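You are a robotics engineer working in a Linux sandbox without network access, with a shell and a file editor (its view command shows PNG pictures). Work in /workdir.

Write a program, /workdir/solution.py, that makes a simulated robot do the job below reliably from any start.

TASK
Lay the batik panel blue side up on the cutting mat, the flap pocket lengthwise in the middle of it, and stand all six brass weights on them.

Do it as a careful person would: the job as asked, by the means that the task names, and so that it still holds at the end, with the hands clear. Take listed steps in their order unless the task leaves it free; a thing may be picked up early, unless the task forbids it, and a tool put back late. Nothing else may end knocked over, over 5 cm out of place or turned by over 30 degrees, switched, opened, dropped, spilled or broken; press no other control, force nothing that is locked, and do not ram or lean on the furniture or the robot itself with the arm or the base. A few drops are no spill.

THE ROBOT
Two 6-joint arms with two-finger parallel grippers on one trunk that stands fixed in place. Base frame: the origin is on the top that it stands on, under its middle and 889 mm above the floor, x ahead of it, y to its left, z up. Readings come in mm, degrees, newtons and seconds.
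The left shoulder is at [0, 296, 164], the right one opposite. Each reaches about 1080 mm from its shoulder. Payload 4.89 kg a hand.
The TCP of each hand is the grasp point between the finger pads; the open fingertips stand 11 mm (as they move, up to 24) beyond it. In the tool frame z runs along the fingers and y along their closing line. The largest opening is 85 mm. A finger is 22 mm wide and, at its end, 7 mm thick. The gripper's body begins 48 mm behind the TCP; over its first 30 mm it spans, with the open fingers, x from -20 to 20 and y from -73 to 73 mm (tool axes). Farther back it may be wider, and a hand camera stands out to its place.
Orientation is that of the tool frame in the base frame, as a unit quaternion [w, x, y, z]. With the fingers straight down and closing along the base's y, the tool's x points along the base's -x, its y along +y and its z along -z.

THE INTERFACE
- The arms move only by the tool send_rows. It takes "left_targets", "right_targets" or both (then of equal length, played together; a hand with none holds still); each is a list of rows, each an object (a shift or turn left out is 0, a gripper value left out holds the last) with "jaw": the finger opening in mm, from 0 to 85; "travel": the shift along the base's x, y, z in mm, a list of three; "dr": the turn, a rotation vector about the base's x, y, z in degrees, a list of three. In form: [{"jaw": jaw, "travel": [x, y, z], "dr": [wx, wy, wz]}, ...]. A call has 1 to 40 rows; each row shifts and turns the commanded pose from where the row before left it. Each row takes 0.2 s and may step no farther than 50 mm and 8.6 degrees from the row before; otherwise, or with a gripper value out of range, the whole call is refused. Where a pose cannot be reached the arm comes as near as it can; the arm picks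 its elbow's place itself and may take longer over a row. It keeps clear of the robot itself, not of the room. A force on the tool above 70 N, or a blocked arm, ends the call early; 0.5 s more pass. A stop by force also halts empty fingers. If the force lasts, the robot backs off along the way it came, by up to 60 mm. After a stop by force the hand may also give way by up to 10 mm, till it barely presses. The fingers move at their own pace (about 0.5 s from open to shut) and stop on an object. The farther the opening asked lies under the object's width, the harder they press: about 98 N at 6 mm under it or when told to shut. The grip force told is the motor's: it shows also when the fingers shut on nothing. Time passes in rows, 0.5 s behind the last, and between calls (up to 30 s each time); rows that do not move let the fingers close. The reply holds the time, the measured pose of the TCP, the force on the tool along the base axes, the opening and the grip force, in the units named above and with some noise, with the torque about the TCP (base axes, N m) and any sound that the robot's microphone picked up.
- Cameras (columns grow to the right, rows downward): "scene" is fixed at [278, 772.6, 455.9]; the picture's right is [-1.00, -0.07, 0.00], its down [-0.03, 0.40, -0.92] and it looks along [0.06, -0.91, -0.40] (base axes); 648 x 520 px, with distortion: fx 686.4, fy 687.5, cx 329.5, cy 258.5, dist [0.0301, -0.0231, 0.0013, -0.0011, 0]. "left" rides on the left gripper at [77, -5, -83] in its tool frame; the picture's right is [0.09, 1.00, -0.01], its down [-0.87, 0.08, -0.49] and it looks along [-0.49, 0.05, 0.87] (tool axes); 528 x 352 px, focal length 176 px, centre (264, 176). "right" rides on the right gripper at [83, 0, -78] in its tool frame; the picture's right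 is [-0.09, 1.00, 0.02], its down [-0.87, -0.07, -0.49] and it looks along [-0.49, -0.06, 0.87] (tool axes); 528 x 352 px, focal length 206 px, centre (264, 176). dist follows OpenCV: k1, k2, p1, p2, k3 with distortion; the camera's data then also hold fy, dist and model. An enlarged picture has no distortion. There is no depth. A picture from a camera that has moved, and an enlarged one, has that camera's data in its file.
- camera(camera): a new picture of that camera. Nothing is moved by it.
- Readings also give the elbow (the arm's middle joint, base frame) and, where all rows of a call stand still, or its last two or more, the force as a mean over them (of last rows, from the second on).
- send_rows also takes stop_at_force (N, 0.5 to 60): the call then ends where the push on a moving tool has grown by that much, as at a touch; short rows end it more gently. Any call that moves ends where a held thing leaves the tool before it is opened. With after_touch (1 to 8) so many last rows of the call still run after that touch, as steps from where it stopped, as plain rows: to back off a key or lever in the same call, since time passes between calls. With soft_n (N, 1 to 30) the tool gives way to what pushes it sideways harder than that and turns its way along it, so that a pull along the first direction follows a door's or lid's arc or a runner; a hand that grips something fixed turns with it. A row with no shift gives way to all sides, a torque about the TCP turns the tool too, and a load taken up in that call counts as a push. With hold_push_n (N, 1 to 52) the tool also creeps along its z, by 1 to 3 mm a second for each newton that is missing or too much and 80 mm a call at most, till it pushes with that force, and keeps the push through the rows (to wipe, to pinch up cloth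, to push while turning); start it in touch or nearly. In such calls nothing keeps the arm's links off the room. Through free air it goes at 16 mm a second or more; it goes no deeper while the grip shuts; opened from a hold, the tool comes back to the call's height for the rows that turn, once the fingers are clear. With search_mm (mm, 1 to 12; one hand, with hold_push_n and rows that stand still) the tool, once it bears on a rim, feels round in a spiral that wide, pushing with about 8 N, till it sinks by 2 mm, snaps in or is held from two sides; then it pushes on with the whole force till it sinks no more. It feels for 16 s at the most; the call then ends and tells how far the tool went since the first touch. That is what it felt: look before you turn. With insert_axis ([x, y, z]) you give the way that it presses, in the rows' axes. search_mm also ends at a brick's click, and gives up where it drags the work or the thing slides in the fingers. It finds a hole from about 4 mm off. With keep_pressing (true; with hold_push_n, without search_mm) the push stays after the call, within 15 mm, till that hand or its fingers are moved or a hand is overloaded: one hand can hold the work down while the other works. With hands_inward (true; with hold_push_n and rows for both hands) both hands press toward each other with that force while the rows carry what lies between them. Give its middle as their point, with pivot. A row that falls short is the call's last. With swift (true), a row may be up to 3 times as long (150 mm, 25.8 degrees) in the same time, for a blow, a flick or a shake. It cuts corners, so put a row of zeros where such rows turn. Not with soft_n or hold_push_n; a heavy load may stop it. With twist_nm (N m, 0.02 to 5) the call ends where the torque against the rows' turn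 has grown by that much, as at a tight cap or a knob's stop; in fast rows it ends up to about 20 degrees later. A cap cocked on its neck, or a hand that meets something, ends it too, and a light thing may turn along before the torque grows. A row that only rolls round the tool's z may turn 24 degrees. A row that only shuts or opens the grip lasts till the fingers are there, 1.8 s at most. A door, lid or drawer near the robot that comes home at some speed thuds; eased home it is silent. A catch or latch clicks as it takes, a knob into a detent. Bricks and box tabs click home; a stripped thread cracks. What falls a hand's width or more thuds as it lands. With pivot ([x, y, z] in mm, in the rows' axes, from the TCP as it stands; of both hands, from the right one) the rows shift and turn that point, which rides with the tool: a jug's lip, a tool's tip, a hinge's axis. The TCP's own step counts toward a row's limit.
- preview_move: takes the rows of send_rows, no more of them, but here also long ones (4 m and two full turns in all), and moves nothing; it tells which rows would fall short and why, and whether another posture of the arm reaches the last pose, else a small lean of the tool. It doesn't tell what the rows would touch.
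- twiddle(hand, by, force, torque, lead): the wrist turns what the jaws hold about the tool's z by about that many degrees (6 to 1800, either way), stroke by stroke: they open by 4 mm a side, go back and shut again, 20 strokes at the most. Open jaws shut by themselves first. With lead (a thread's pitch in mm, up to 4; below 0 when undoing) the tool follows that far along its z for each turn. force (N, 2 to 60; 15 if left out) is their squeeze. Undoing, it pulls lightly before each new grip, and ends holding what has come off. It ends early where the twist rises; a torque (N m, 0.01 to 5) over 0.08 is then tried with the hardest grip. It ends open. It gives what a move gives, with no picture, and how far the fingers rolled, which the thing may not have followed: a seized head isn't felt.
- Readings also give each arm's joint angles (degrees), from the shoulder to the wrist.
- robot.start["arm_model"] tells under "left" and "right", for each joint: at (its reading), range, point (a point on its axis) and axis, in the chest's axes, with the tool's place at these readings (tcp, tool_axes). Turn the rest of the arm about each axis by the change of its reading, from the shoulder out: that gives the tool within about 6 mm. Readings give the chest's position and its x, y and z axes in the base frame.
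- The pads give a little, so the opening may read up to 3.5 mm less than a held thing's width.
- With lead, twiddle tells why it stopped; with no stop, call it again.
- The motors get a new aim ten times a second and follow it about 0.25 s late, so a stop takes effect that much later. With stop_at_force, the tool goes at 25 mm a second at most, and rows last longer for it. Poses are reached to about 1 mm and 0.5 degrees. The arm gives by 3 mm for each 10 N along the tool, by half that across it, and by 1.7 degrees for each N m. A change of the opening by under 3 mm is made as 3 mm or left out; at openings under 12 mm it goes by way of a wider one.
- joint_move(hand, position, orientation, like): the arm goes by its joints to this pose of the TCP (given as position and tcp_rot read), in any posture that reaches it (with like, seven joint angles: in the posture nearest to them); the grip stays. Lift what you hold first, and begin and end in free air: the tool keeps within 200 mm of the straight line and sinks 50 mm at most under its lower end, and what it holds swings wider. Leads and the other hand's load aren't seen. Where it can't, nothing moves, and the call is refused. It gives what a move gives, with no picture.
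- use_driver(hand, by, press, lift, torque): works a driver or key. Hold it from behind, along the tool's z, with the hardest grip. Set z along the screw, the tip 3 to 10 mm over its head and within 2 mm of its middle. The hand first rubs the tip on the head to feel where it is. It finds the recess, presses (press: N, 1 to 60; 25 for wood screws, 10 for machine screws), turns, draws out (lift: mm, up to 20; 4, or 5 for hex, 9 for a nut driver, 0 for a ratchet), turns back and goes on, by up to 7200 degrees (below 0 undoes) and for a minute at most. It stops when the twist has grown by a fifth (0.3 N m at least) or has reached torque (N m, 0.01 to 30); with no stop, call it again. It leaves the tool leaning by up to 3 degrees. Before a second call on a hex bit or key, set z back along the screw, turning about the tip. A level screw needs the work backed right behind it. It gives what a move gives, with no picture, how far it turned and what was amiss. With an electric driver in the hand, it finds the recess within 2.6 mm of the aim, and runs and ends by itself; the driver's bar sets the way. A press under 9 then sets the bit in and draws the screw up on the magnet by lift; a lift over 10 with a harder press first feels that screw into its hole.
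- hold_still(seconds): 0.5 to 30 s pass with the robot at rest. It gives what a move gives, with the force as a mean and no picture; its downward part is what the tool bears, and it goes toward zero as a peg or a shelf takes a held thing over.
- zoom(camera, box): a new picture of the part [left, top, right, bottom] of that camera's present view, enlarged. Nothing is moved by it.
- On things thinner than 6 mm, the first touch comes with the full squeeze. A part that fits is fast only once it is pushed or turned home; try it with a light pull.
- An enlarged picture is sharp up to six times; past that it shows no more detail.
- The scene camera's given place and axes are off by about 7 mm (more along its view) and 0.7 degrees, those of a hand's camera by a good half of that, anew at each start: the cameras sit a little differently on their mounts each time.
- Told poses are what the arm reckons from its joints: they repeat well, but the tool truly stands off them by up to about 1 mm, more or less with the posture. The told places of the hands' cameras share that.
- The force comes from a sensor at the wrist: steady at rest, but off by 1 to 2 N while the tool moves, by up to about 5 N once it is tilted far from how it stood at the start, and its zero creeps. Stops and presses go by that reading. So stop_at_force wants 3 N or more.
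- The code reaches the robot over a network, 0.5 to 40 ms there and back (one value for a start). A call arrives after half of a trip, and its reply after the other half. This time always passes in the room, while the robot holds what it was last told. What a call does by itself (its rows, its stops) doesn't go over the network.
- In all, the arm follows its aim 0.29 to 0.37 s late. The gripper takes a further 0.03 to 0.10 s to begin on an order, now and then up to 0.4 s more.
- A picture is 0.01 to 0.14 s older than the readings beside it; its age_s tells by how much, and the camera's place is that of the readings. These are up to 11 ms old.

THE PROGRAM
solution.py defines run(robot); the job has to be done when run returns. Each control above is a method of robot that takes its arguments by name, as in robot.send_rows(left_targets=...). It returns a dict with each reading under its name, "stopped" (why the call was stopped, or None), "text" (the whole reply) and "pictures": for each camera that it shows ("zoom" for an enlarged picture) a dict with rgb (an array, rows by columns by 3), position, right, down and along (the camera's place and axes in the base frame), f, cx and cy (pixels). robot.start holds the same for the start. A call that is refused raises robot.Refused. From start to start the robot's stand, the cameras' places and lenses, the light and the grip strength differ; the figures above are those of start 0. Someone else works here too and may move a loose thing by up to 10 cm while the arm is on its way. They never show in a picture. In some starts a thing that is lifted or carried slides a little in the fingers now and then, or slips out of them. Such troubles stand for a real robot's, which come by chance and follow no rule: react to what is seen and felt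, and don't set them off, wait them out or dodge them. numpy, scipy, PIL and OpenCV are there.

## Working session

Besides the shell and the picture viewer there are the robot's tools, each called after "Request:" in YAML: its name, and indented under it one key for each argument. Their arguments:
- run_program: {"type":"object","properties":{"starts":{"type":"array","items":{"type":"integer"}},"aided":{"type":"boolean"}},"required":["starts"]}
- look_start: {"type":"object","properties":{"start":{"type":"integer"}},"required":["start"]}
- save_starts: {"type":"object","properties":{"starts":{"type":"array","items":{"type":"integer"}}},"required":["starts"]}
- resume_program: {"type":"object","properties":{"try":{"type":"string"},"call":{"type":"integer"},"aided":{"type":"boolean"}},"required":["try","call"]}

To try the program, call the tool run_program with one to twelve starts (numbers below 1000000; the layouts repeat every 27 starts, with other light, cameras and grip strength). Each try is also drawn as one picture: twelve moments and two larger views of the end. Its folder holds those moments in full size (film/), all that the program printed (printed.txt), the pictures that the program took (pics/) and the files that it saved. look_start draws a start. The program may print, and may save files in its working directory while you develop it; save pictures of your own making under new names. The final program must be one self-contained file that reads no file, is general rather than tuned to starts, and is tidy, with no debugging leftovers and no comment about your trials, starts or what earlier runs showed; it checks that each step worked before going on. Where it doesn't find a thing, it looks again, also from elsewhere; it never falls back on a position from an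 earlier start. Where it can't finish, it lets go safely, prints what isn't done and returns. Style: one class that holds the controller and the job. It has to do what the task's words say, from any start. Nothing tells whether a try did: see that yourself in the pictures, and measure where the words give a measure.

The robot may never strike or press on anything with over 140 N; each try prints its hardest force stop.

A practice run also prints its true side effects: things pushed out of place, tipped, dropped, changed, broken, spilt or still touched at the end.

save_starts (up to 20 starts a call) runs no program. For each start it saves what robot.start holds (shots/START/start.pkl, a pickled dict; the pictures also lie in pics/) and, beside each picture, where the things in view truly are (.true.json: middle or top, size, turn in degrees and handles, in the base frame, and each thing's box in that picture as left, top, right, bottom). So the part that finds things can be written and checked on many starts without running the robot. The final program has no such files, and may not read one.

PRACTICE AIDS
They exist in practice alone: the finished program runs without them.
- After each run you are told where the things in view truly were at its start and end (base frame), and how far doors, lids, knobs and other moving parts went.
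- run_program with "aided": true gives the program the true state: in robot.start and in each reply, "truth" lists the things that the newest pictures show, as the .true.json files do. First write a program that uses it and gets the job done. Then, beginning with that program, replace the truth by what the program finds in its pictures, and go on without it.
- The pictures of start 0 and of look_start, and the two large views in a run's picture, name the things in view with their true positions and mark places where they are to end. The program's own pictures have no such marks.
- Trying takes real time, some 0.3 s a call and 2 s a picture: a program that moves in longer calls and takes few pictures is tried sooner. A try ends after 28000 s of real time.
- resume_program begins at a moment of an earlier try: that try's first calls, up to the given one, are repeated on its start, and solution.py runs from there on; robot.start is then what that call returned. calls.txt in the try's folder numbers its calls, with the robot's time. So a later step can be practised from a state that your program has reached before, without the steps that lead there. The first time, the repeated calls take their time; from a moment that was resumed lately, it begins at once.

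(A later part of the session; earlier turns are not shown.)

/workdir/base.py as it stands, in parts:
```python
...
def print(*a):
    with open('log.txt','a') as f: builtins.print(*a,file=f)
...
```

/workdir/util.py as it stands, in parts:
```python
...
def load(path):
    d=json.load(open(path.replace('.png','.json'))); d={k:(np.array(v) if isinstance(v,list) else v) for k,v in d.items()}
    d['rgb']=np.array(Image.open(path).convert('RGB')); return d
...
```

```bash
cd /workdir && cat p2.py
```

```text
# ---------------------------------------------------------------- controller and job

class PocketJob:
    """Drives the two arms through the job. The left hand's camera does the looking."""

    # Where the right hand waits: while the cloth is surveyed, and while the weights are fetched.
    ASIDE = Pose([390.0, -470.0, 450.0], 0.0)
    FOLDED = Pose([170.0, -90.0, 600.0], 50.0)
    # Yaw and lean of the left hand for taking a weight, the plainest first.
    GRASPS = [(-90, 0), (-135, 0), (-45, 0), (-60, -15), (-180, 0), (-160, -15), (-60, -28),
              (-170, -25), (-180, -35), (0, 15), (0, 30)]

    def __init__(self, robot):
        self.robot = robot
        self.reading = robot.start
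        self.aim, self.turn = {}, {}
        for hand in HANDS:
            self.adopt_reading(hand)
        camera, to_tool = robot.start["pictures"]["left"], self.turn["left"].inv()
        self.lens = dict(camera, rgb=None)
        self.lens["position"] = to_tool.apply(camera["position"] - self.aim["left"].place)
        for axis in ("right", "down", "along"):
            self.lens[axis] = to_tool.apply(camera[axis])
        self.frame = np.array(camera["rgb"].shape[1::-1])
        self.mount_error = np.zeros(6)
        self.parking = self.ASIDE
        self.wary = True
        self.mat_top = 0.0
        self.mat = self.panel = self.pocket = self.plan = None

    # ------------------------------------------------------------ moving

    def adopt_reading(self, hand):
        """Take the hand's commanded pose from its readings, allowing for the arm's give."""
        turn = Rotation.from_quat(np.roll(self.reading[hand + "_tcp_rot"], -1))
        _, closing, fingers = turn.as_matrix().T
        yaw = MIDDLE_YAW[hand] + wrap(bearing(closing) - 90 - MIDDLE_YAW[hand])
        lean = np.degrees(np.arctan2(-fingers[:2] @ axes(yaw)[0], -fingers[2]))
        give = np.multiply(self.reading[hand + "_ft_force"], [0.15, 0.15, 0.3])
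        self.turn[hand] = turn
        self.aim[hand] = Pose(self.reading[hand + "_position"] - give, yaw, lean)

    def gap(self, hand):
        return self.reading[hand + "_finger_gap"]

    def send(self, rows, **options):
        """Play rows for one hand or both; False if the call was stopped."""
        self.reading = self.robot.send_rows(
            **{hand + "_targets": part for hand, part in rows.items()}, **options)
        return not self.reading["stopped"]

    def move(self, goals, speed=220.0, jaw=None, **options):
        """Move hands together along straight lines; True if they all arrived."""
        count = 1
        for hand, goal in goals.items():
            start = self.aim[hand]
            count = max(count, np.linalg.norm(goal.place - start.place) / (0.2 * speed),
                        np.hypot(goal.yaw - start.yaw, goal.lean - start.lean) / 7.5)
        count = int(np.ceil(count))
        rows = {hand: rows_between(self.aim[hand], self.turn[hand], goal, count)
                for hand, goal in goals.items()}
        if jaw is not None:
            for part in rows.values():
                part[0]["jaw"] = jaw
        whole = all(self.send({hand: part[k:k + 40] for hand, part in rows.items()}, **options)
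                    for k in range(0, count, 40))
        arrived = whole
        for hand, goal in goals.items():
            self.adopt_reading(hand)
            miss = np.linalg.norm(self.aim[hand].place - goal.place)
            twist = (self.turn[hand] * attitude(*goal[1:]).inv()).magnitude()
            if whole and miss < 4 and twist < 0.04:
                self.aim[hand] = goal._replace(place=np.array(goal.place, float))
                self.turn[hand] = attitude(*goal[1:])
            arrived = arrived and miss < 8
        return arrived

    def level(self, hand, z):
        """The hand's present pose at another height."""
        return self.aim[hand]._replace(place=at(self.aim[hand].place, z))

    def rise(self, hands, z, speed=220.0):
        low = {hand: self.level(hand, z) for hand in hands if self.aim[hand].place[2] < z - 1}
        return self.move(low, speed) if low else True

    def touch_down(self, hand, lowest, speed=15.0):
        """Lower a hand until it feels something; False if it felt nothing."""
        self.move({hand: self.level(hand, lowest)}, speed, stop_at_force=4)
        return bool(self.reading["stopped"])

    def set_jaws(self, hands, opening):
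        whole = self.send({hand: [{"jaw": opening}] for hand in hands})
        for hand in hands:
            self.adopt_reading(hand)
        return whole

    def in_reach(self, poses):
        """Whether the left hand can go through these poses."""
        rows, start, turn = [], self.aim["left"], self.turn["left"]
        for pose in poses:
            rows += rows_between(start, turn, pose, 6)
            start, turn = pose, attitude(*pose[1:])
        return "every row is in reach" in self.robot.preview_move(left_targets=rows)["text"]

    def make_way(self, pose, **options):
        """Bring the left hand as near to a pose as leaves the right arm room to pass."""
        x, y, z = pose.place
        self.move({"left": pose._replace(place=np.array([x, max(y, 0.0), z]))}, **options)

    def park_right_hand(self):
        if distance(self.aim["right"].place, self.parking.place) > 20:
            self.make_way(self.aim["left"])
            self.rise(["right"], 400)
            self.move({"right": self.parking})

    # ------------------------------------------------------------ looking

    def corrected(self, picture, error):
        """The picture's camera data with the camera shifted and turned on its mount."""
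        turn = picture["turn"]
        tilt = Rotation.from_rotvec(turn.apply(error[3:]), degrees=True)
        return dict(picture, position=picture["position"] + turn.apply(error[:3]),
                    **{axis: tilt.apply(picture[axis]) for axis in ("right", "down", "along")})

    def picture(self, middle=None, reach=None):
        """A picture from the left hand, enlarged to a region of the work top if one is given."""
        turn, box = self.turn["left"], np.zeros((2, 2))
        if middle is not None:
            region = [at(middle + np.multiply(reach, (i, k)), self.mat_top)
                      for i in (-1, 1) for k in (-1, 1)]
            pixels = project(self.lens, turn.inv().apply(region - self.aim["left"].place))
            box = np.clip([pixels.min(0), pixels.max(0)], 0, self.frame)
        if all(box[1] - box[0] > 30):
            taken = self.robot.zoom(camera="left", box=np.int32(box).ravel().tolist())
            taken = taken["pictures"]["zoom"]
        else:
            taken = self.robot.camera(camera="left")["pictures"]["left"]
        return self.corrected(dict(taken, turn=turn), self.mount_error)

    def go_above(self, xy, height, yaw):
        """Carry the camera over a point, the finger-free part of its view looking down."""
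        self.rise(HANDS, 200)
        self.park_right_hand()
        turn = attitude(yaw, 13.0)
        ray = turn.apply(self.lens["along"] - 0.29 * self.lens["down"])
        camera = at(xy, self.mat_top) + ray * height / ray[2]
        self.move({"left": Pose(camera - turn.apply(self.lens["position"]), yaw, 13.0)}, jaw=85)
        self.reading = self.robot.hold_still(seconds=0.5)

    def survey(self, names, xy):
        """Find the named things round a point, trying other viewpoints if need be."""
        for shift, height, yaw in (((0, 0), 470, 90), ((0, 80), 540, 60), ((-40, 0), 540, 0)):
            self.go_above(xy + shift, height, yaw)
            for reach in ((270, 200), (420, 330)):
                self.plan = plan_of(self.picture(xy, reach), self.mat_top)
                found = find_flats(self.plan)
                if all(found[name] and self.in_view(found[name]) for name in names):
                    for name in names:
                        setattr(self, name, found[name])
                    return
        raise RuntimeError("could not make out the " + " and ".join(names))

    def in_view(self, flat):
        ends = to_base(flat, np.array([[1, 0], [-1, 0], [0, 1], [0, -1]]) * (flat.size / 2 + 8))
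        rows, columns = cell(np.clip(ends, PLAN_XY[0, 0], PLAN_XY[-1, -1]))
        return all(self.plan[2][rows, columns] > 0.01)

    def get_bearings(self):
        """Find the things roughly, feel the mat's height and calibrate the camera on the mat."""
        self.rise(HANDS, 400)
        for xy in ((420, 100), (470, 250), (400, -50), (520, 100)):
            self.go_above(xy, 560, 0)
            found = find_flats(plan_of(self.picture(), self.mat_top))
            self.mat, self.panel = self.mat or found["mat"], self.panel or found["panel"]
            if self.mat and self.panel:
                break
        else:
            raise RuntimeError("could not find the mat and the panel's blue side")
        self.move({"left": Pose(at(self.mat.middle, 150), -45)}, jaw=0)
        self.move({"left": self.level("left", FINGERTIP + 30)})
        if not self.touch_down("left", FINGERTIP - 35):
            raise RuntimeError("could not feel the mat")
        self.mat_top = self.reading["left_position"][2] - FINGERTIP
        views = []
        for shift, height, yaw in (((0, 30), 380, -90), ((-60, 170), 480, 0), ((0, 0), 470, 90)):
            self.go_above(self.mat.middle + shift, height, yaw)
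            picture = self.picture(self.mat.middle, (250, 200))
            mat = find_flats(plan_of(picture, self.mat_top))["mat"]
            if mat and distance(mat.middle, self.mat.middle) < 30:
                views.append((picture, corners(mat)))
        if len(views) > 1:
            self.calibrate(views)

    def calibrate(self, views):
        """Find the error of the camera's mount that makes views of the same points agree."""
        def misfit(error):
            hits = []
            for picture, points in views:
                rays = np.c_[points, np.full(len(points), self.mat_top)] - picture["position"]
                true = self.corrected(picture, error)
                rays = sum(np.outer(rays @ picture[axis], true[axis])
                           for axis in ("right", "down", "along"))
                drop = self.mat_top - true["position"][2]
                hits.append(true["position"][:2] + rays[:, :2] * drop / rays[:, 2:])
            return np.r_[np.ravel(hits - np.mean(hits, 0)), error / [4, 4, 6, 0.3, 0.3, 0.3]]

        self.mount_error = least_squares(misfit, np.zeros(6)).x
```

```bash
cd /workdir && cat p3.py p4.py
```

```text
    def cloth_has_moved(self):
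        """Whether the blue that the hands see close by differs from that of the last survey."""
        for hand in HANDS:
            picture = self.robot.camera(camera=hand)["pictures"][hand]
            without_fingers = picture["rgb"][:int(picture["cy"])]
            plan = plan_of(dict(picture, rgb=without_fingers), self.mat_top)
            near = np.linalg.norm(PLAN_XY - self.aim[hand].place[:2], axis=-1) < 150
            seen = np.minimum(plan[2], self.plan[2]) > 0.08
            changed = near & seen & (blue(plan) != blue(self.plan))
            if cv2.erode(np.uint8(changed), disc(5)).sum() > 60:
                return True
        return False

    def survey_weights(self):
        """Look on the mat and round it until all weights are found or the viewpoints run out."""
        found = []
        for height, yaw in ((380, -90), (420, -60), (330, -120)):
            for shift in ((0, 0), (-40, -220), (0, 220), (40, -340)):
                xy = to_base(self.mat, shift)
                self.go_above(xy, height, yaw)
                for weight in find_weights(self.picture(xy, (280, 180)), self.mat_top):
                    if all(distance(weight, other) > 30 for other in found):
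                        found.append(weight)
                if len(found) >= WEIGHT_COUNT:
                    return found
        return found

    # ------------------------------------------------------------ cloth

    def tips_at(self, xy, height, yaw, lean):
        """The pose with the shut fingertips over a point, at a height above the mat's top."""
        middle = at(xy, self.mat_top + height + 11 * abs(np.sin(np.radians(lean))))
        return Pose(middle - attitude(yaw, lean).apply([0, 0, FINGERTIP]), yaw, lean)

    def work_fingers(self, drifts, opening, push):
        """Bear on cloth and step the jaws to an opening while each hand drifts along."""
        rows = {}
        for hand, drift in drifts.items():
            steps = np.linspace(self.gap(hand), opening, 7)[1:].tolist()
            travel = (at(drift, 0) / len(steps)).tolist()
            rows[hand] = [STILL] * 3 + [{"jaw": jaw, "travel": travel} for jaw in steps] + [STILL]
        self.send(rows, hold_push_n=push)
        for hand in drifts:
            self.adopt_reading(hand)

    def holds(self, hand):
        return 0.6 < self.gap(hand) < 24 and self.reading[hand + "_finger_force"] > 4

    def pinch(self, hand, push, drift):
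        """Gather a fold between the fingers; True if it is held.

        The hand eases off the top before the full squeeze, which would wedge the cloth against it.
        """
        self.work_fingers({hand: drift}, 10, push)
        ease = self.reading[hand + "_position"][2] + 2.5 - self.aim[hand].place[2]
        self.send({hand: [{"travel": [0, 0, float(ease)]}, STILL, STILL, {"jaw": 0}]})
        self.adopt_reading(hand)
        return self.holds(hand)

    def touch_cloth(self, poses, opening):
        """Set both open hands on cloth, going down through poses(height); True if they touch."""
        self.make_way(poses(120)["left"], jaw=opening)
        self.move({"right": poses(200)["right"]}, jaw=opening)
        return (self.move(poses(120)) and self.move(poses(30), 150)
                and not (self.wary and self.cloth_has_moved())
                and self.move(poses(18), 60)
                and all(self.touch_down(hand, self.mat_top + 5) for hand in HANDS))

    def carry(self, goals, speed, **options):
        """Move with a load; True if the hands arrived and still hold it."""
        return self.move(goals, speed, **options) and all(map(self.holds, goals))

    def let_go(self):
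        """Lower whatever the hands hold to the work top, open them and draw them up."""
        holding = [hand for hand in HANDS if self.holds(hand)]
        low = self.mat_top + FINGERTIP
        if holding:
            floor = {hand: self.level(hand, min(self.aim[hand].place[2], low + 10))
                     for hand in holding}
            self.move(floor, 25, stop_at_force=6)
            self.set_jaws(holding, 50)
        self.rise(HANDS, low + 60, 80)

    def panel_place(self):
        return Flat(self.mat.middle, self.mat.heading, self.panel.size)

    def pocket_place(self):
        """Where the pocket is to lie: its bulk, not its thin flap, marks its middle."""
        return Flat(to_base(self.panel, [-0.075 * self.pocket.size[0], 0]), self.panel.heading,
                    self.pocket.size)

    def pull_panel(self, firmness):
        """Draw the panel, and the pocket lying on it, onto the mat by its two leading corners.

        Each corner is gathered along its diagonal, so that the rest of the cloth stays flat. Near
        its shoulder the left hand leans away from it: a tightly bent arm judders as it presses.
        """
        panel, target = self.panel, self.panel_place()
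        side, inset = {"left": -1, "right": 1}, {"left": (23, 36), "right": (28, 30)}
        lean = np.interp(distance(corners(panel)[0], LEFT_ARM_BASE), (400, 500), (20, 0))

        def inward(flat, hand, length):
            return length * axes(flat.heading + 90 + 45 * side[hand])[0]

        def poses(flat, height, gathered, left_lean=0.0):
            return {hand: self.tips_at(
                to_base(flat, (flat.size / 2 - inset[hand]) * [side[hand], -1])
                + inward(flat, hand, gathered + 3 * firmness),
                height, flat.heading + 45 * side[hand], left_lean * (hand == "left"))
                for hand in HANDS}

        if (self.touch_cloth(lambda height: poses(panel, height, 0, lean), 45) and
                all(self.pinch(hand, 8 + firmness, inward(panel, hand, 20)) for hand in HANDS[::-1])):
            start = self.aim["left"].place
            beyond = target._replace(middle=to_base(target, [0, -8]))
            arrived = (self.carry(poses(panel, 30, 22, 0.4 * lean), 50)
                       and self.carry(poses(beyond, 30, 22), 90)
                       and self.move(poses(target, 7, 21), 50))
            self.panel = panel._replace(middle=panel.middle + (self.aim["left"].place - start)[:2])
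            if arrived:
                self.move(poses(target, 7, 7), 50, jaw=36)
                for hand in HANDS:
                    self.touch_down(hand, self.mat_top + 10)
                self.work_fingers({hand: inward(target, hand, -18) for hand in HANDS}, 60, 4)
        self.let_go()

    def pocket_poses(self, flat, height, splay=0.0, slack=0.0):
        """The left hand at the pocket's mouth and the right one at its closed end."""
        grips = {"left": ((FLAP_SHARE - 0.5) * flat.size[0] + 25 + slack, -8 * splay),
                 "right": (flat.size[0] / 2 - 34 - slack, 12 * splay)}
        return {hand: self.tips_at(to_base(flat, [along, 0]), height, flat.heading, lean)
                for hand, (along, lean) in grips.items()}

    def can_slide(self):
        spots = [pose.place[:2] for pose in self.pocket_poses(self.pocket, 0).values()]
        return all(outside_box(flat, spots).max() < -20 for flat in (self.mat, self.panel))

    def slide_panel(self, firmness):
        """Bear on the pocket and slide it and the panel under it over the smooth mat."""
        pocket, target = self.pocket, self.panel_place()
        slid = Flat(to_base(target, to_local(self.panel, pocket.middle)),
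                    pocket.heading + target.heading - self.panel.heading, pocket.size)
        if self.touch_cloth(lambda height: self.pocket_poses(pocket, height, self.splay()), 45):
            self.move({hand: pose._replace(place=at(pose.place, self.aim[hand].place[2]))
                       for hand, pose in self.pocket_poses(slid, 0, self.splay()).items()},
                      40, hold_push_n=6 + 2 * firmness)
        self.let_go()

    def splay(self):
        """How far the wrists have to lean apart, which grows as they come in line with the arms."""
        return np.interp(self.pocket.heading, (-20, 0), (0, 1))

    def shift_pocket(self, firmness):
        """Lift the pocket by its mouth and its closed end and lay it along the panel's middle."""
        pocket, target, splay = self.pocket, self.pocket_place(), self.splay()
        if (self.touch_cloth(lambda height: self.pocket_poses(pocket, height, splay),
                             62 + 3 * firmness)
                and all(self.pinch(hand, 10 + firmness, (0, 0)) for hand in HANDS[::-1])
                and self.carry(self.pocket_poses(pocket, 90, max(splay, 0.5), 3), 60)
                and self.carry(self.pocket_poses(target, 90, 1, 3), 80)):
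            self.carry(self.pocket_poses(target, 30, 1), 50)
        self.let_go()

    def panel_on_mat(self, margin):
        return outside_box(self.mat, corners(self.panel)).max() < margin

    def pocket_centred(self, margin):
        place = self.pocket_place()
        return (distance(self.pocket.middle, place.middle) < 11 + margin
                and abs(wrap(self.pocket.heading - place.heading)) < 4 + margin / 2)

    def lay_cloth(self):
        """Bring the panel onto the mat, then the pocket to its middle, looking after each move."""
        firmness = 0
        for attempt in range(10):
            before = self.panel, self.pocket
            self.survey(["mat"], self.mat.middle)
            self.survey(["panel", "pocket"], self.panel.middle + [-30, 15])
            self.wary = attempt == 0 or any(distance(old.middle, new.middle) > 6 for old, new
                                            in zip(before, (self.panel, self.pocket)))
            firmness = 0 if self.wary else min(firmness + 1, 3)
            if self.panel_on_mat(attempt - 4):
                if self.pocket_centred(attempt):
                    return
                self.shift_pocket(firmness)
            elif self.can_slide():
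                self.slide_panel(firmness)
            else:
                self.pull_panel(firmness)
        raise RuntimeError("the cloth would not come to lie in its place")

    # ------------------------------------------------------------ weights

    def knob_at(self, xy, height, yaw, lean):
        """The pose that holds a weight by its knob, its foot at a height above the mat's top."""
        knob = at(xy, self.mat_top + height + KNOB_HEIGHT)
        return Pose(knob - attitude(yaw, lean).apply([0, 0, 12 + abs(lean) / 8]), yaw, lean)

    def weight_spots(self):
        """Four places on the pocket's body and the panel's two corners beside the flap."""
        spots = [to_base(self.pocket, self.pocket.size * (along, across))
                 for along in (0.02, 0.34) for across in (0.24, -0.24)]
        spots += [to_base(self.panel, (self.panel.size / 2 - 25) * (-1, side)) for side in (1, -1)]
        return spots

    def move_weight(self, xy, spot):
        """Pick up the weight near a point and stand it on a spot; True if all went as felt."""
        for grasp in self.GRASPS:
            way = ((xy, 65), (xy, 0), (xy, 48), (spot, 48), (spot, 0))
            if self.in_reach([self.knob_at(*point, *grasp) for point in way]):
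                break
        else:
            return False

        def pose(point, height):
            return {"left": self.knob_at(point, height, *grasp)}

        self.move(pose(xy, 65), jaw=34)
        seen = find_weights(self.picture(xy, (70, 70)), self.mat_top)
        xy = next((weight for weight in seen if distance(weight, xy) < 22), None)
        if xy is None:
            return False
        self.move(pose(xy, 30), 100)
        if self.touch_down("left", pose(xy, 0)["left"].place[2], 25):
            self.rise(["left"], self.aim["left"].place[2] + 4)
        self.set_jaws(["left"], 0)
        stood = (self.holds("left") and self.gap("left") > 10
                 and self.carry(pose(xy, 48), 100) and self.carry(pose(spot, 48), 150)
                 and self.carry(pose(spot, 18), 100)
                 and self.touch_down("left", pose(spot, -10)["left"].place[2]))
        if stood:
            self.set_jaws(["left"], 34)
        self.let_go()
        self.rise(["left"], pose(xy, 65)["left"].place[2])
        return stood

    def stand_weights(self):
        """Fill the spots, farthest first, looking round anew after a mishap and at the end."""
        self.move({"left": Pose(at(self.mat.middle + [50, 200], 240), -90)})
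        self.parking = self.FOLDED
        spots = self.weight_spots()
        for _ in range(10):
            weights = self.survey_weights()
            loose = [w for w in weights if all(distance(w, spot) > 14 for spot in spots)]
            empty = [spot for spot in spots if all(distance(w, spot) > 14 for w in weights)]
            if not empty:
                return
            if not loose:
                raise RuntimeError(f"could not find {len(empty)} of the weights")
            empty.sort(key=lambda spot: -min(distance(w, spot) for w in loose))
            for spot in empty[:len(loose)]:
                nearest = np.argmin([distance(w, spot) for w in loose])
                if not self.move_weight(loose.pop(nearest), spot):
                    break
        raise RuntimeError("the weights would not all come to stand on the cloth")

    # ------------------------------------------------------------ the job

    def do(self):
        steps = [("finding the things", self.get_bearings),
                 ("laying panel and pocket", self.lay_cloth),
                 ("standing the weights on them", self.stand_weights)]
        try:
            while steps:
                steps[0][1]()
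                steps.pop(0)
        except (RuntimeError, self.robot.Refused) as trouble:
            print(f"Not done: {'; '.join(name for name, _ in steps)} ({trouble}).")
        else:
            print("Done: the panel lies on the mat, the pocket on it, and six weights on them.")
        self.let_go()
        self.rise(HANDS, 200)


def run(robot):
    PocketJob(robot).do()
```

```bash
cd /workdir && cat dev.py full.py mk.sh rep.sh mont.py
```

```text
import pickle as _pk, time as _tm
np.set_printoptions(precision=1, suppress=True, linewidth=200)
def LOG(*a):
    with open('log.txt','a') as f: print(*a,file=f)
class Proxy:
    def __init__(s,r): s._r=r; s.start=r.start; s.Refused=r.Refused; s.n=0; s.T={}; s.W=[]
    def __getattr__(s,name):
        def call(**kw):
            t=_tm.time(); L=getattr(s._r,name)(**kw); s.n+=1
            W=[x for x in L.get('truth',[]) if 'brass' in x['name']]
            s.W=W
            s.T.update({x['name'].split()[-1]:x for x in L.get('truth',[])})
            if name=='send_rows':
                hs=[h for h in HANDS if h+'_targets' in kw]
                LOG(f"#{s.n} t{L['t']} ({_tm.time()-t:.0f})",*[f"{h[0]} {L[h+'_position']} F{L[h+'_ft_force']} g{L[h+'_finger_gap']}/{L[h+'_finger_force']:.0f}" for h in hs],*[f'{k[:4]}={v}' for k,v in kw.items() if 'targ' not in k],(L['stopped'] or '').split(';')[0].replace('stopped in ','').replace('the force on the tool changed by as much as was asked','touch'),*[l[:150] for l in L['text'].split('\n') if 'out of reach' in l or 'sound' in l or 'heard' in l])
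            elif name=='preview_move': LOG(f'#{s.n} pv',L['text'][:110])
            return L
        return call
    def show(s):
        for n in ('panel','pocket'):
            if n in s.T:
                t=s.T[n]; C=np.array(t['own_corners']); LOG('    true',n,np.int32(t['centre']),round(bearing(C[2]+C[3]-C[0]-C[1]),1),np.int32(C).tolist(),t['top_z'],t['lies_open'])
    def shot(s,c,r=300):
        if 'scene' not in s.__dict__: s.scene=s.camera(camera='scene')['pictures']['scene']
        uv=project(s.scene,c); k=r*s.scene['f']/np.linalg.norm(np.array(c)-s.scene['position'])
        b=[max(0,uv[0]-k),max(0,uv[1]-.8*k),min(648,uv[0]+k),min(520,uv[1]+.8*k)]
        s.zoom(camera='scene',box=[int(v) for v in b]); s.show()
def seen(j):
    for n in ('mat','panel','pocket'):
        f=getattr(j,n)
        if f: LOG('    seen',n,f.middle,round(f.heading,1),f.size,*(['true centre local',to_local(f,j.robot.T[n]['centre'][:2])] if n in j.robot.T else []))
def state(j): LOG('STATE',j.robot.n,dict(mat_top=float(j.mat_top),mount_error=j.mount_error.round(2).tolist(),**{n:[getattr(j,n).middle.round(1).tolist(),round(float(getattr(j,n).heading),1),getattr(j,n).size.round(1).tolist()] for n in ('mat','panel','pocket') if getattr(j,n)}))
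def resume(robot,S):
    R=Proxy(robot); st=dict(R.hold_still(seconds=0.5)); st['pictures']=R.camera(camera='left')['pictures']; R.start=st
    j=PocketJob(R); j.mat_top=S['mat_top']; j.mount_error=np.array(S['mount_error'])
    for n in ('mat','panel','pocket'): setattr(j,n,Flat(np.array(S[n][0]),S[n][1],np.array(S[n][2])))
    return R,j
def trueW(R): return [(*np.int32(w['centre']).tolist(),w.get('tilt')) for w in R.W]
class Dev(PocketJob):
    def survey(s,names,xy):
        super().survey(names,xy); s.count=getattr(s,'count',0)+1
        if s.count>10: raise RuntimeError('dev limit')
        if 'panel' in names: seen(s); s.robot.show(); state(s); LOG('@ see',s.robot.n,'panel',to_local(s.mat,s.panel.middle),round(s.panel.heading-s.mat.heading,1),s.panel.size,'pocket',to_local(s.panel,s.pocket.middle),round(s.pocket.heading-s.panel.heading,1),s.pocket.size)
    def cloth_has_moved(s):
        r=super().cloth_has_moved(); LOG('@ moved?',r); return r
    def pull_panel(s,f): LOG('@ pull_panel',f); return super().pull_panel(f)
    def slide_panel(s,f): LOG('@ slide_panel',f); return super().slide_panel(f)
    def shift_pocket(s,f): LOG('@ shift_pocket',f); return super().shift_pocket(f)
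    def pinch(s,h,*a):
        r=super().pinch(h,*a); LOG('@ pinch',s.robot.n,h,r,s.gap(h),s.reading[h+'_finger_force'],*[(s.robot.T[n]['top_z']-round(s.mat_top),s.robot.T[n]['lies_open']) for n in ('panel','pocket') if n in s.robot.T]); return r
    def survey_weights(s):
        r=super().survey_weights(); LOG('@ weights',s.robot.n,len(r),[round(min([distance(w,t) for t in trueW(s.robot)]+[999])) for w in r]); LOG(np.int32(r).tolist(),'true',trueW(s.robot)); return r
    def move_weight(s,xy,spot):
        r=super().move_weight(xy,spot); LOG('move_weight' if r else '@ move_weight',s.robot.n,xy,spot,r,np.round(s.aim['left'][1:])); return r
def verdict(R):
    T=R.T; C=np.array(T['panel']['own_corners'])[:,:2]; D=np.array(T['pocket']['own_corners'])[:,:2]
    hd=lambda C: bearing(C[2]+C[3]-C[0]-C[1])
    M=Flat(np.array(T['mat']['centre'][:2]),T['mat']['yaw']+90,np.array(sorted(T['mat']['size'][:2])[::-1])); P=Flat(np.array(T['panel']['centre'][:2]),hd(C),np.array([343,270.]))
    LOG('@ VERDICT overhang',outside_box(M,C).max().round(),'pocket',to_local(P,T['pocket']['centre'][:2]),round(wrap(hd(D)-hd(C)),1),'open',T['panel']['lies_open'],T['pocket']['lies_open'],'tops',T['panel']['top_z']-T['mat']['foot_top_z'][1],T['pocket']['top_z']-T['mat']['foot_top_z'][1],'W',[(*np.int32(to_local(P,w['centre'][:2])).tolist(),int(w['centre'][2]-14-T['mat']['foot_top_z'][1]),w.get('tilt')) for w in R.W])
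def run(robot):
    R=Proxy(robot); j=Dev(R); j.do(); j.go_above(j.mat.middle,420,-90); j.picture(j.mat.middle,(260,190)); verdict(R); R.shot(at(j.mat.middle,0),240)
def again(robot,S):
    R=Proxy(robot); R.start=dict(R.hold_still(seconds=0.5)); R.start['pictures']=R.camera(camera='left')['pictures']
    j=Dev(R); j.mat_top=S['mat_top']; j.mount_error=np.array(S['mount_error'])
    for n in ('mat','panel','pocket'): setattr(j,n,Flat(np.array(S[n][0]),S[n][1],np.array(S[n][2])))
    return R,j
def finish(R,j): j.go_above(j.mat.middle,420,-90); j.picture(j.mat.middle,(260,190)); verdict(R); R.shot(at(j.mat.middle,0),240)
#!/bin/sh
cat p1.py p2.py p3.py dev.py full.py "$@" > solution.py && python -m py_compile solution.py
#!/bin/sh
for d in runs/$1_start*; do echo $d; grep -hE "^@|limit|out of reach|left the|sound|heard|blocked" $d/log.txt | grep -vE "moved\? False" | cut -c1-${2:-300}; done
import sys,glob,numpy as np
from PIL import Image, ImageDraw
def mont(fs,out='m0.png',cols=3,w=600):
    ims=[Image.open(f).convert('RGB') for f in fs]
    ims=[i.resize((w,int(i.height*w/i.width))) for i in ims]; h=max(i.height for i in ims)
    M=Image.new('RGB',(w*min(cols,len(ims)),h*((len(ims)+cols-1)//cols)))
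    for k,(i,f) in enumerate(zip(ims,fs)):
        ImageDraw.Draw(i).text((3,3),f.replace('runs/','').replace('pics/',''),fill=(255,255,0)); M.paste(i,(k%cols*w,k//cols*h))
    M.save(out)
if __name__=='__main__':
    mont([f for p in sys.argv[3:] for f in sorted(glob.glob(p))],cols=int(sys.argv[1]),w=int(sys.argv[2]))
```

```bash
cd /workdir && sed -n 1,200p runs/022_start4/log.txt | cut -c1-260 | sed -n 28,75p
```

```text
#33 t47.1 (6) l [268.5, 141.6, 16.2] F[-0.2, -0.1, 1.0] g45.2/0 stop=4 row 10 (left hand): touch
#34 t49.7 (10) r [546.6, 128.3, 14.3] F[-0.5, -0.2, 1.3] g45.2/0 stop=4 row 11 (right hand): touch
#35 t53.0 (25) r [534.3, 142.7, 16.6] F[0.8, -1.6, 8.1] g10.4/0 hold=8 
#36 t59.3 (47) r [533.3, 143.4, 17.4] F[-0.3, -0.6, 0.0] g2.8/17 
@ pinch 36 right True 2.8 17.2 (7.0, 1.0) (9.0, 1.0)
#37 t62.0 (31) l [282.9, 153.7, 18.2] F[-2.0, -2.6, 6.1] g10.0/0 hold=8 
#38 t68.3 (58) l [283.4, 154.7, 20.2] F[0.3, -0.9, -0.6] g3.2/35 
@ pinch 38 left True 3.2 34.9 (15.0, 1.0) (9.0, 1.0)
#39 t69.7 (15) l [280.2, 159.0, 48.6] F[0.2, 0.1, 0.0] g3.2/35 r [530.4, 142.2, 47.2] F[-0.6, 0.3, -0.5] g2.8/17 
#40 t74.4 (52) l [229.7, -180.6, 46.7] F[-0.2, 0.6, -0.6] g3.2/35 r [483.2, -202.1, 47.6] F[-0.6, 0.1, -0.1] g2.8/17 
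#41 t75.7 (14) l [230.1, -173.7, 24.0] F[-1.3, -0.2, 0.9] g3.2/35 r [484.1, -194.7, 24.5] F[0.0, 0.3, 0.2] g2.8/17 
#42 t76.8 (9) l [219.8, -182.7, 23.8] F[-0.8, 0.6, 0.6] g36.0/0 r [493.6, -205.5, 24.3] F[-0.4, -0.2, -0.4] g36.0/0 
#43 t78.1 (9) l [219.9, -182.8, 19.6] F[-1.1, 0.4, 1.4] g36.0/0 stop=4 row 4 (left hand): touch
#44 t79.5 (14) r [493.7, -204.9, 19.9] F[-0.8, -0.2, 1.6] g36.0/0 stop=4 row 4 (right hand): touch
#45 t82.1 (29) l [207.4, -194.9, 14.6] F[0.8, 0.6, 3.0] g60.0/1 r [505.5, -218.1, 14.8] F[-3.0, 0.7, 5.0] g60.8/2 hold=4 
#46 t83.8 (7) l [206.6, -194.8, 77.0] F[-1.2, -0.3, -0.1] g59.6/0 r [505.1, -218.7, 78.2] F[-0.4, 0.1, -0.4] g60.8/0 
#47 t85.1 (1) l [206.6, -194.7, 199.3] F[-0.4, -0.3, 0.1] g59.6/0 r [505.3, -218.3, 200.2] F[-0.3, -0.2, -0.5] g60.8/0 
#48 t86.7 (2) l [206.5, -0.1, 198.9] F[-1.1, -0.7, 0.6] g59.6/0 
#49 t88.4 (1) r [505.2, -218.1, 400.5] F[-0.2, -0.2, -0.1] g60.8/0 
#50 t90.5 (2) r [388.6, -469.6, 449.7] F[-0.6, -0.3, -0.4] g60.8/0 
#51 t95.0 (4) l [339.5, 18.9, 368.3] F[-2.3, -0.2, -0.1] g85.2/0 
#54 t97.1 (1) l [303.1, 40.7, 368.2] F[-1.6, -1.0, 0.4] g85.2/0 
    seen mat [ 363.5 -100. ] -3.1 [412.7 308.6] true centre local [-1.6  1.9]
    seen panel [ 368.  -107.5] -3.4 [337.9 265.9] true centre local [-1.3  4.5]
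    seen pocket [292.  -73.9] -36.0 [393.9 219.9] true centre local [33.1  0.4]
    true panel [ 367 -103   -4] -4.2 [[213, 44, -5], [195, -222, -4], [528, -243, -3], [552, 16, -4]] 9.0 1.0
    true pocket [319 -93  -1] -35.4 [[223, 80, -5], [124, -60, -8], [375, -255, -2], [490, -93, -1]] 7.0 1.0
STATE 56 {'mat_top': -6.199999999999999, 'mount_error': [3.45, 3.37, -10.63, -0.12, 0.01, 0.02], 'mat': [[363.5, -100.0], -3.1, [412.7, 308.6]], 'panel': [[368.0, -107.5], -3.4, [337.9, 265.9]], 'pocket': [[292.0, -73.9], -36.0, [393.9, 219.9]]}
@ see 56 panel [ 4.9 -7.3] -0.4 [337.9 265.9] pocket [-77.9  29. ] -32.5 [393.9 219.9]
@ shift_pocket 0
#57 t102.6 (3) l [261.7, 0.0, 136.4] F[-1.0, 0.3, -0.2] g62.4/0 
#58 t105.1 (2) r [423.2, -169.1, 217.7] F[-0.3, -0.5, 0.3] g60.8/0 
#59 t106.1 (1) l [262.0, -53.0, 137.1] F[-0.1, 0.4, 0.8] g62.4/0 r [423.5, -170.0, 137.8] F[-0.2, -0.3, -0.1] g60.8/0 
#60 t107.6 (1) l [262.1, -52.2, 46.7] F[-0.9, -0.1, 0.7] g62.4/0 r [423.7, -169.3, 47.5] F[-0.3, -0.4, 0.2] g60.8/0 
@ moved? False
#63 t108.6 (1) l [262.2, -52.1, 35.4] F[-0.6, -0.3, 0.8] g62.4/0 r [423.4, -169.4, 35.8] F[-0.6, -0.5, 0.0] g60.8/0 
#64 t111.0 (14) l [262.2, -52.3, 17.3] F[-1.7, 0.1, 3.1] g62.4/1 stop=4 row 9 (left hand): touch
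#65 t113.2 (21) r [424.1, -169.5, 19.8] F[-1.0, -0.7, 2.1] g60.8/0 stop=4 row 8 (right hand): touch
#66 t116.0 (41) r [424.4, -169.0, 25.8] F[-1.1, 0.6, 11.1] g10.8/12 hold=10 
#67 t117.7 (27) r [423.7, -169.2, 27.6] F[-0.9, 0.3, 2.5] g8.0/57 
@ pinch 67 right True 8.0 56.8 (35.0, 0.96) (37.0, 1.0)
#68 t121.6 (60) l [263.2, -53.2, 22.7] F[-0.1, -0.8, 10.1] g8.8/3 hold=10 
#69 t123.2 (26) l [262.3, -52.6, 24.6] F[1.3, -1.3, 1.4] g4.4/52 
@ pinch 69 left True 4.4 52.1 (33.0, 0.94) (41.0, 0.86)
#70 t125.5 (35) l [263.4, -52.8, 108.2] F[-0.6, 0.3, -0.4] g4.4/53 r [423.6, -169.8, 108.9] F[-0.4, -0.2, -0.6] g8.0/56 
#71 t127.6 (31) l [302.1, -103.5, 108.8] F[-0.4, -0.4, 0.2] g4.4/52 r [502.9, -115.0, 108.9] F[-0.6, 0.2, 0.0] g7.6/55 
#72 t129.7 (31) l [299.8, -103.3, 49.0] F[0.6, -0.3, 0.8] g4.4/52 r [505.7, -115.7, 49.3] F[-1.4, 0.1, 0.8] g7.6/54 
#73 t131.5 (27) l [300.1, -103.2, 32.0] F[1.2, 0.5, 2.2] g4.4/52 r [505.8, -115.7, 30.6] F[-1.5, -0.1, 2.6] g7.6/54 stop=6 row 5 (left hand): touch
```

```bash
cd /workdir && for d in runs/019_start* runs/022_start*; do echo $d; grep -E "^@ (pinch|see|shift|slide|VERD)" $d/log.txt | cut -c1-170 | head -9; done; ls runs/022_start4 runs/022_start4/pics | head -80
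```

```text
runs/019_start11
@ pinch right True 2.9 18.2
@ pinch left True 3.1 26.1
@ shift_pocket 0
@ pinch right True 7.2 21.1
@ pinch left True 4.3 24.7
@ VERDICT overhang -16.0 pocket [8.  5.8] -1.6 open 1.0 1.0 tops 6.0 15.0 W [(-142, -107, 3, 0), (-143, 107, 4, 4), (-22, -44, 6, 1), (-21, 55, 6, 1), (103, -47, 6, 2), (
runs/019_start6
@ pinch right True 2.3 34.2
@ pinch left True 2.3 30.5
@ shift_pocket 0
@ pinch right True 6.9 55.7
@ pinch left True 3.9 81.3
@ VERDICT overhang -18.0 pocket [10.  -0.3] 1.0 open 1.0 1.0 tops 6.0 15.0 W [(-139, -108, 4, 4), (-139, 107, 3, 4), (-18, -51, 5, 1), (-20, 52, 5, 2), (108, -48, 5, 1), 
runs/019_start7
@ pinch right True 2.3 29.4
@ pinch left True 3.2 30.3
@ shift_pocket 0
@ pinch right True 6.4 75.3
@ pinch left True 4.0 91.4
@ VERDICT overhang -17.0 pocket [8.7 5.5] -2.3 open 1.0 1.0 tops 8.0 15.0 W [(-139, -111, 2, 0), (-141, 109, 4, 5), (-24, -45, 5, 1), (-21, 58, 5, 2), (102, -48, 5, 1), (
runs/019_start9
@ pinch right True 2.7 28.9
@ pinch left True 2.7 82.1
@ shift_pocket 0
@ pinch right True 3.1 53.4
@ pinch left True 6.3 54.1
@ VERDICT overhang 56.0 pocket [-52.5   7.1] -28.1 open 1.0 1.0 tops 20.0 17.0 W [(-309, -117, 0, 0), (-263, -142, 0, 0), (-216, -167, 0, 0), (-169, -193, 0, 0), (-122, -
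runs/022_start0
@ see 25 panel [ 36.4 340.4] -1.6 [335.2 262.3] pocket [-76.7  26.8] -31.8 [391.3 218.1]
@ pinch 36 right True 1.9 50.2 (10.0, 1.0) (8.0, 1.0)
@ pinch 38 left True 3.0 67.6 (17.0, 1.0) (9.0, 1.0)
@ see 56 panel [ 7.5 -3.4] 0.4 [332.5 264.9] pocket [-80.1  28.4] -32.1 [393.3 219.8]
@ shift_pocket 0
@ pinch 67 right True 8.5 20.8 (21.0, 0.99) (38.0, 1.0)
@ pinch 69 left True 4.1 97.5 (21.0, 0.98) (41.0, 0.88)
@ see 85 panel [12.1 -3.1] 0.2 [335.6 265.9] pocket [-30.7   7. ] -2.8 [398.8 219.4]
@ VERDICT overhang -20.0 pocket [10.9  3.3] -2.6 open 1.0 1.0 tops 8.0 15.0 W [(-138, -108, 3, 0), (-137, 109, 4, 5), (107, -50, 6, 1), (-15, 60, 6, 2), (-20, -45, 6, 1),
runs/022_start1
@ see 25 panel [ 25.3 340.6] 0.3 [334.4 261.7] pocket [-76.6  27.2] -31.8 [389.4 216. ]
@ pinch 36 right True 2.6 33.7 (10.0, 1.0) (9.0, 1.0)
@ pinch 38 left True 3.2 39.4 (18.0, 1.0) (9.0, 1.0)
@ see 56 panel [ 5.  -4.3] -0.2 [335.2 264.3] pocket [-77.5  28.4] -32.5 [391.1 218.3]
@ shift_pocket 0
@ pinch 67 right True 8.3 10.5 (20.0, 1.0) (37.0, 1.0)
@ pinch 69 left True 4.5 35.0 (18.0, 0.99) (41.0, 0.86)
@ see 85 panel [ 8.8 -8.5] -2.0 [335.3 264.4] pocket [-30.6  10.3] -0.4 [395.3 218.2]
@ VERDICT overhang -12.0 pocket [9.8 9.3] -0.8 open 1.0 1.0 tops 7.0 15.0 W [(-141, -105, 3, 0), (-138, 109, 4, 5), (106, -42, 6, 1), (-18, 62, 6, 2), (-18, -41, 6, 1), (
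runs/022_start10
@ see 25 panel [ 45.  340.3] -1.6 [335.9 263. ] pocket [-77.8  27.6] -31.8 [392.4 216.4]
@ pinch 36 right True 2.8 20.2 (12.0, 1.0) (9.0, 1.0)
@ pinch 38 left True 2.8 76.8 (14.0, 0.99) (9.0, 1.0)
@ see 56 panel [ 0. -4.] 1.0 [330.7 265.6] pocket [-82.   28.1] -32.1 [394.3 218.3]
@ shift_pocket 0
@ pinch 67 right True 6.0 62.1 (20.0, 1.0) (39.0, 1.0)
@ pinch 69 left True 4.0 76.4 (20.0, 0.98) (42.0, 0.86)
@ see 85 panel [ 2.6 -4.9] 0.9 [337.3 265.8] pocket [-33.5  -0.2] 1.2 [399.5 216.6]
@ VERDICT overhang -14.0 pocket [8.1 0.2] 1.1 open 1.0 1.0 tops 6.0 16.0 W [(-140, 107, 4, 4), (102, 57, 6, 2), (-23, -53, 6, 2), (-25, 53, 6, 2), (-141, -109, 4, 4), (10
runs/022_start12
@ see 25 panel [ 45.4 321.1] -3.9 [336.2 263.3] pocket [-77.5  27.1] -31.8 [392.3 216.6]
@ pinch 36 right True 2.4 35.4 (9.0, 1.0) (8.0, 1.0)
@ pinch 38 left True 3.1 36.3 (18.0, 1.0) (9.0, 1.0)
@ see 56 panel [ 1.2 -1.9] 0.6 [336.3 265.7] pocket [-79.5  28.2] -32.2 [394.3 218.2]
@ shift_pocket 0
@ pinch 67 right True 7.9 12.4 (20.0, 1.0) (37.0, 1.0)
@ pinch 69 left True 4.3 26.3 (18.0, 0.97) (40.0, 0.86)
@ see 85 panel [ 2.9 -4.3] -0.4 [337.7 266.3] pocket [-32.   8.] -1.2 [398.4 217.2]
@ VERDICT overhang -17.0 pocket [9.4 6.8] -1.4 open 1.0 1.0 tops 6.0 15.0 W [(-138, -108, 3, 0), (-138, 109, 4, 5), (106, -48, 6, 2), (-21, -45, 6, 1), (109, 55, 6, 1), (
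runs/022_start3
@ see 23 panel [ 42.9 341.4] -1.6 [337.1 264.2] pocket [-77.9  27.2] -31.8 [391.3 216. ]
@ pinch 34 right True 2.5 30.6 (8.0, 1.0) (8.0, 1.0)
@ pinch 36 left True 2.8 60.3 (12.0, 1.0) (8.0, 1.0)
@ see 54 panel [ 2.5 -3.4] 0.2 [336.9 266.5] pocket [-79.4  27.9] -32.2 [392.6 217.8]
@ shift_pocket 0
@ pinch 65 right True 8.4 8.2 (24.0, 0.97) (37.0, 1.0)
@ pinch 67 left True 4.3 49.1 (17.0, 0.97) (40.0, 0.85)
@ see 83 panel [ 7.7 -5. ] 0.3 [337.8 267.4] pocket [-34.5   2. ] -0.7 [398.7 216.8]
@ VERDICT overhang -17.0 pocket [8.  0.1] -0.5 open 1.0 1.0 tops 7.0 16.0 W [(-139, -110, 4, 4), (-138, 108, 4, 4), (-23, -52, 6, 2), (-21, 51, 6, 1), (104, -53, 6, 2), (
runs/022_start4
@ see 25 panel [ 29.1 336.9] 0.2 [336.1 262.8] pocket [-76.8  26.6] -31.8 [391.3 217.2]
@ pinch 36 right True 2.8 17.2 (7.0, 1.0) (9.0, 1.0)
@ pinch 38 left True 3.2 34.9 (15.0, 1.0) (9.0, 1.0)
@ see 56 panel [ 4.9 -7.3] -0.4 [337.9 265.9] pocket [-77.9  29. ] -32.5 [393.9 219.9]
@ shift_pocket 0
@ pinch 67 right True 8.0 56.8 (35.0, 0.96) (37.0, 1.0)
@ pinch 69 left True 4.4 52.1 (33.0, 0.94) (41.0, 0.86)
@ see 85 panel [64.8 20.5] 25.1 [324.3 264.9] pocket [-91.2  11. ] -25.8 [396.4 218.8]
@ slide_panel 0
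runs/022_start5
@ see 25 panel [ 43.2 340.8] -1.5 [336.6 263.4] pocket [-77.3  27.7] -31.9 [391.3 215.9]
@ pinch 36 right True 2.4 39.7 (9.0, 1.0) (8.0, 1.0)
@ pinch 38 left True 3.1 58.9 (18.0, 0.99) (8.0, 1.0)
@ see 56 panel [ 7.1 -3.9] 0.7 [331.2 265.5] pocket [-80.5  29.5] -32.4 [393.4 218. ]
@ shift_pocket 0
@ see 73 panel [ 6.9 -3.8] 0.6 [331.2 265.7] pocket [-80.5  29.3] -32.4 [393.3 218.1]
@ shift_pocket 1
@ pinch 82 right True 7.5 73.8 (40.0, 0.96) (38.0, 1.0)
@ pinch 84 left True 4.1 68.8 (38.0, 0.93) (42.0, 0.85)
runs/022_start9
@ see 25 panel [ 35.8 327. ] -0.8 [339.1 265.4] pocket [-77.5  27.3] -31.9 [395.1 219.8]
@ pinch 36 right True 2.1 17.3 (7.0, 1.0) (9.0, 1.0)
@ pinch 38 left True 2.7 82.0 (18.0, 1.0) (9.0, 1.0)
@ see 56 panel [-0.9 -1.7] 1.4 [336.7 268.6] pocket [-79.9  28.5] -32.3 [395.5 221.5]
@ shift_pocket 0
@ pinch 67 right True 6.7 61.0 (22.0, 1.0) (38.0, 1.0)
@ pinch 69 left True 4.0 63.9 (23.0, 0.97) (42.0, 0.86)
@ see 85 panel [-1.1 -6.9] -0.5 [340.6 268.6] pocket [-31.1  -1.4] 4.4 [402.9 220.5]
@ VERDICT overhang -15.0 pocket [9.  0.7] 4.0 open 1.0 1.0 tops 5.0 15.0 W [(-145, -109, 4, 5), (-144, 110, 3, 0), (-18, -52, 6, 1), (-26, 50, 6, 2), (110, -43, 6, 1), (1
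runs/022_start4:
calls.txt
film
film.png
log.txt
pics
printed.txt
solution.py

runs/022_start4/pics:
000_left.json
000_left.png
000_right.json
000_right.png
000_scene.json
000_scene.png
007_left.json
007_left.png
015_zoom.json
015_zoom.png
019_zoom.json
019_zoom.png
023_zoom.json
023_zoom.png
026_zoom.json
026_zoom.png
030_zoom.json
030_zoom.png
036_left.json
036_left.png
037_right.json
037_right.png
068_zoom.json
068_zoom.png
071_zoom.json
071_zoom.png
077_left.json
077_left.png
078_right.json
078_right.png
103_zoom.json
103_zoom.png
106_zoom.json
106_zoom.png
112_left.json
112_left.png
113_right.json
113_right.png
128_zoom.json
128_zoom.png
131_zoom.json
131_zoom.png
137_left.json
137_left.png
138_right.json
138_right.png
161_zoom.json
161_zoom.png
164_zoom.json
164_zoom.png
170_left.json
170_left.png
171_right.json
171_right.png
184_zoom.json
184_zoom.png
188_zoom.json
188_zoom.png
189_scene.json
189_scene.png
190_zoom.json
190_zoom.png
```

```bash
cd /workdir && python mont.py 3 520 runs/022_start4/pics/030_zoom.png runs/022_start4/pics/071_zoom.png runs/022_start4/pics/106_zoom.png runs/022_start4/pics/131_zoom.png runs/022_start0/pics/106_zoom.png $(ls runs/022_start0/pics/*zoom.png | tail -2 | head -1); cat shots/0/pics/*scene.true.json | python -c "
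import json,sys
d=json.load(sys.stdin)
for x in (d if isinstance(d,list) else d.get('things',d)):
    if any(k in str(x.get('name')) for k in ('pocket','panel','mat')): print(x)
"
```

```text
{'name': 'batik panel', 'centre': [478.0, 231.0, -8.0], 'corners': [[661.0, 352.0, -8.0], [323.0, 376.0, -8.0], [297.0, 106.0, -8.0], [640.0, 90.0, -8.0]], 'top_z': -7.0, 'own_corners': [[323.0, 376.0, -8.0], [297.0, 106.0, -8.0], [640.0, 90.0, -8.0], [661.0, 352.0, -8.0]], 'lies_open': 1.0, 'box': [-2, 376, 352, 525]}
{'name': 'flap pocket', 'centre': [429.0, 240.0, -4.0], 'corners': [[604.0, 235.0, -4.0], [297.0, 410.0, -8.0], [224.0, 304.0, -7.0], [495.0, 78.0, -6.0]], 'top_z': 3.0, 'own_corners': [[332.0, 412.0, -8.0], [234.0, 271.0, -8.0], [487.0, 79.0, -6.0], [600.0, 242.0, -4.0]], 'lies_open': 1.0, 'box': [45, 372, 426, 524]}
{'name': 'green cutting mat', 'centre': [429.0, -107.0, -7.0], 'size': [310.0, 410.0, 4.0], 'yaw': -91.0, 'tilt': 0, 'foot_top_z': [-9.0, -5.0], 'box': [90, 259, 411, 375]}
```

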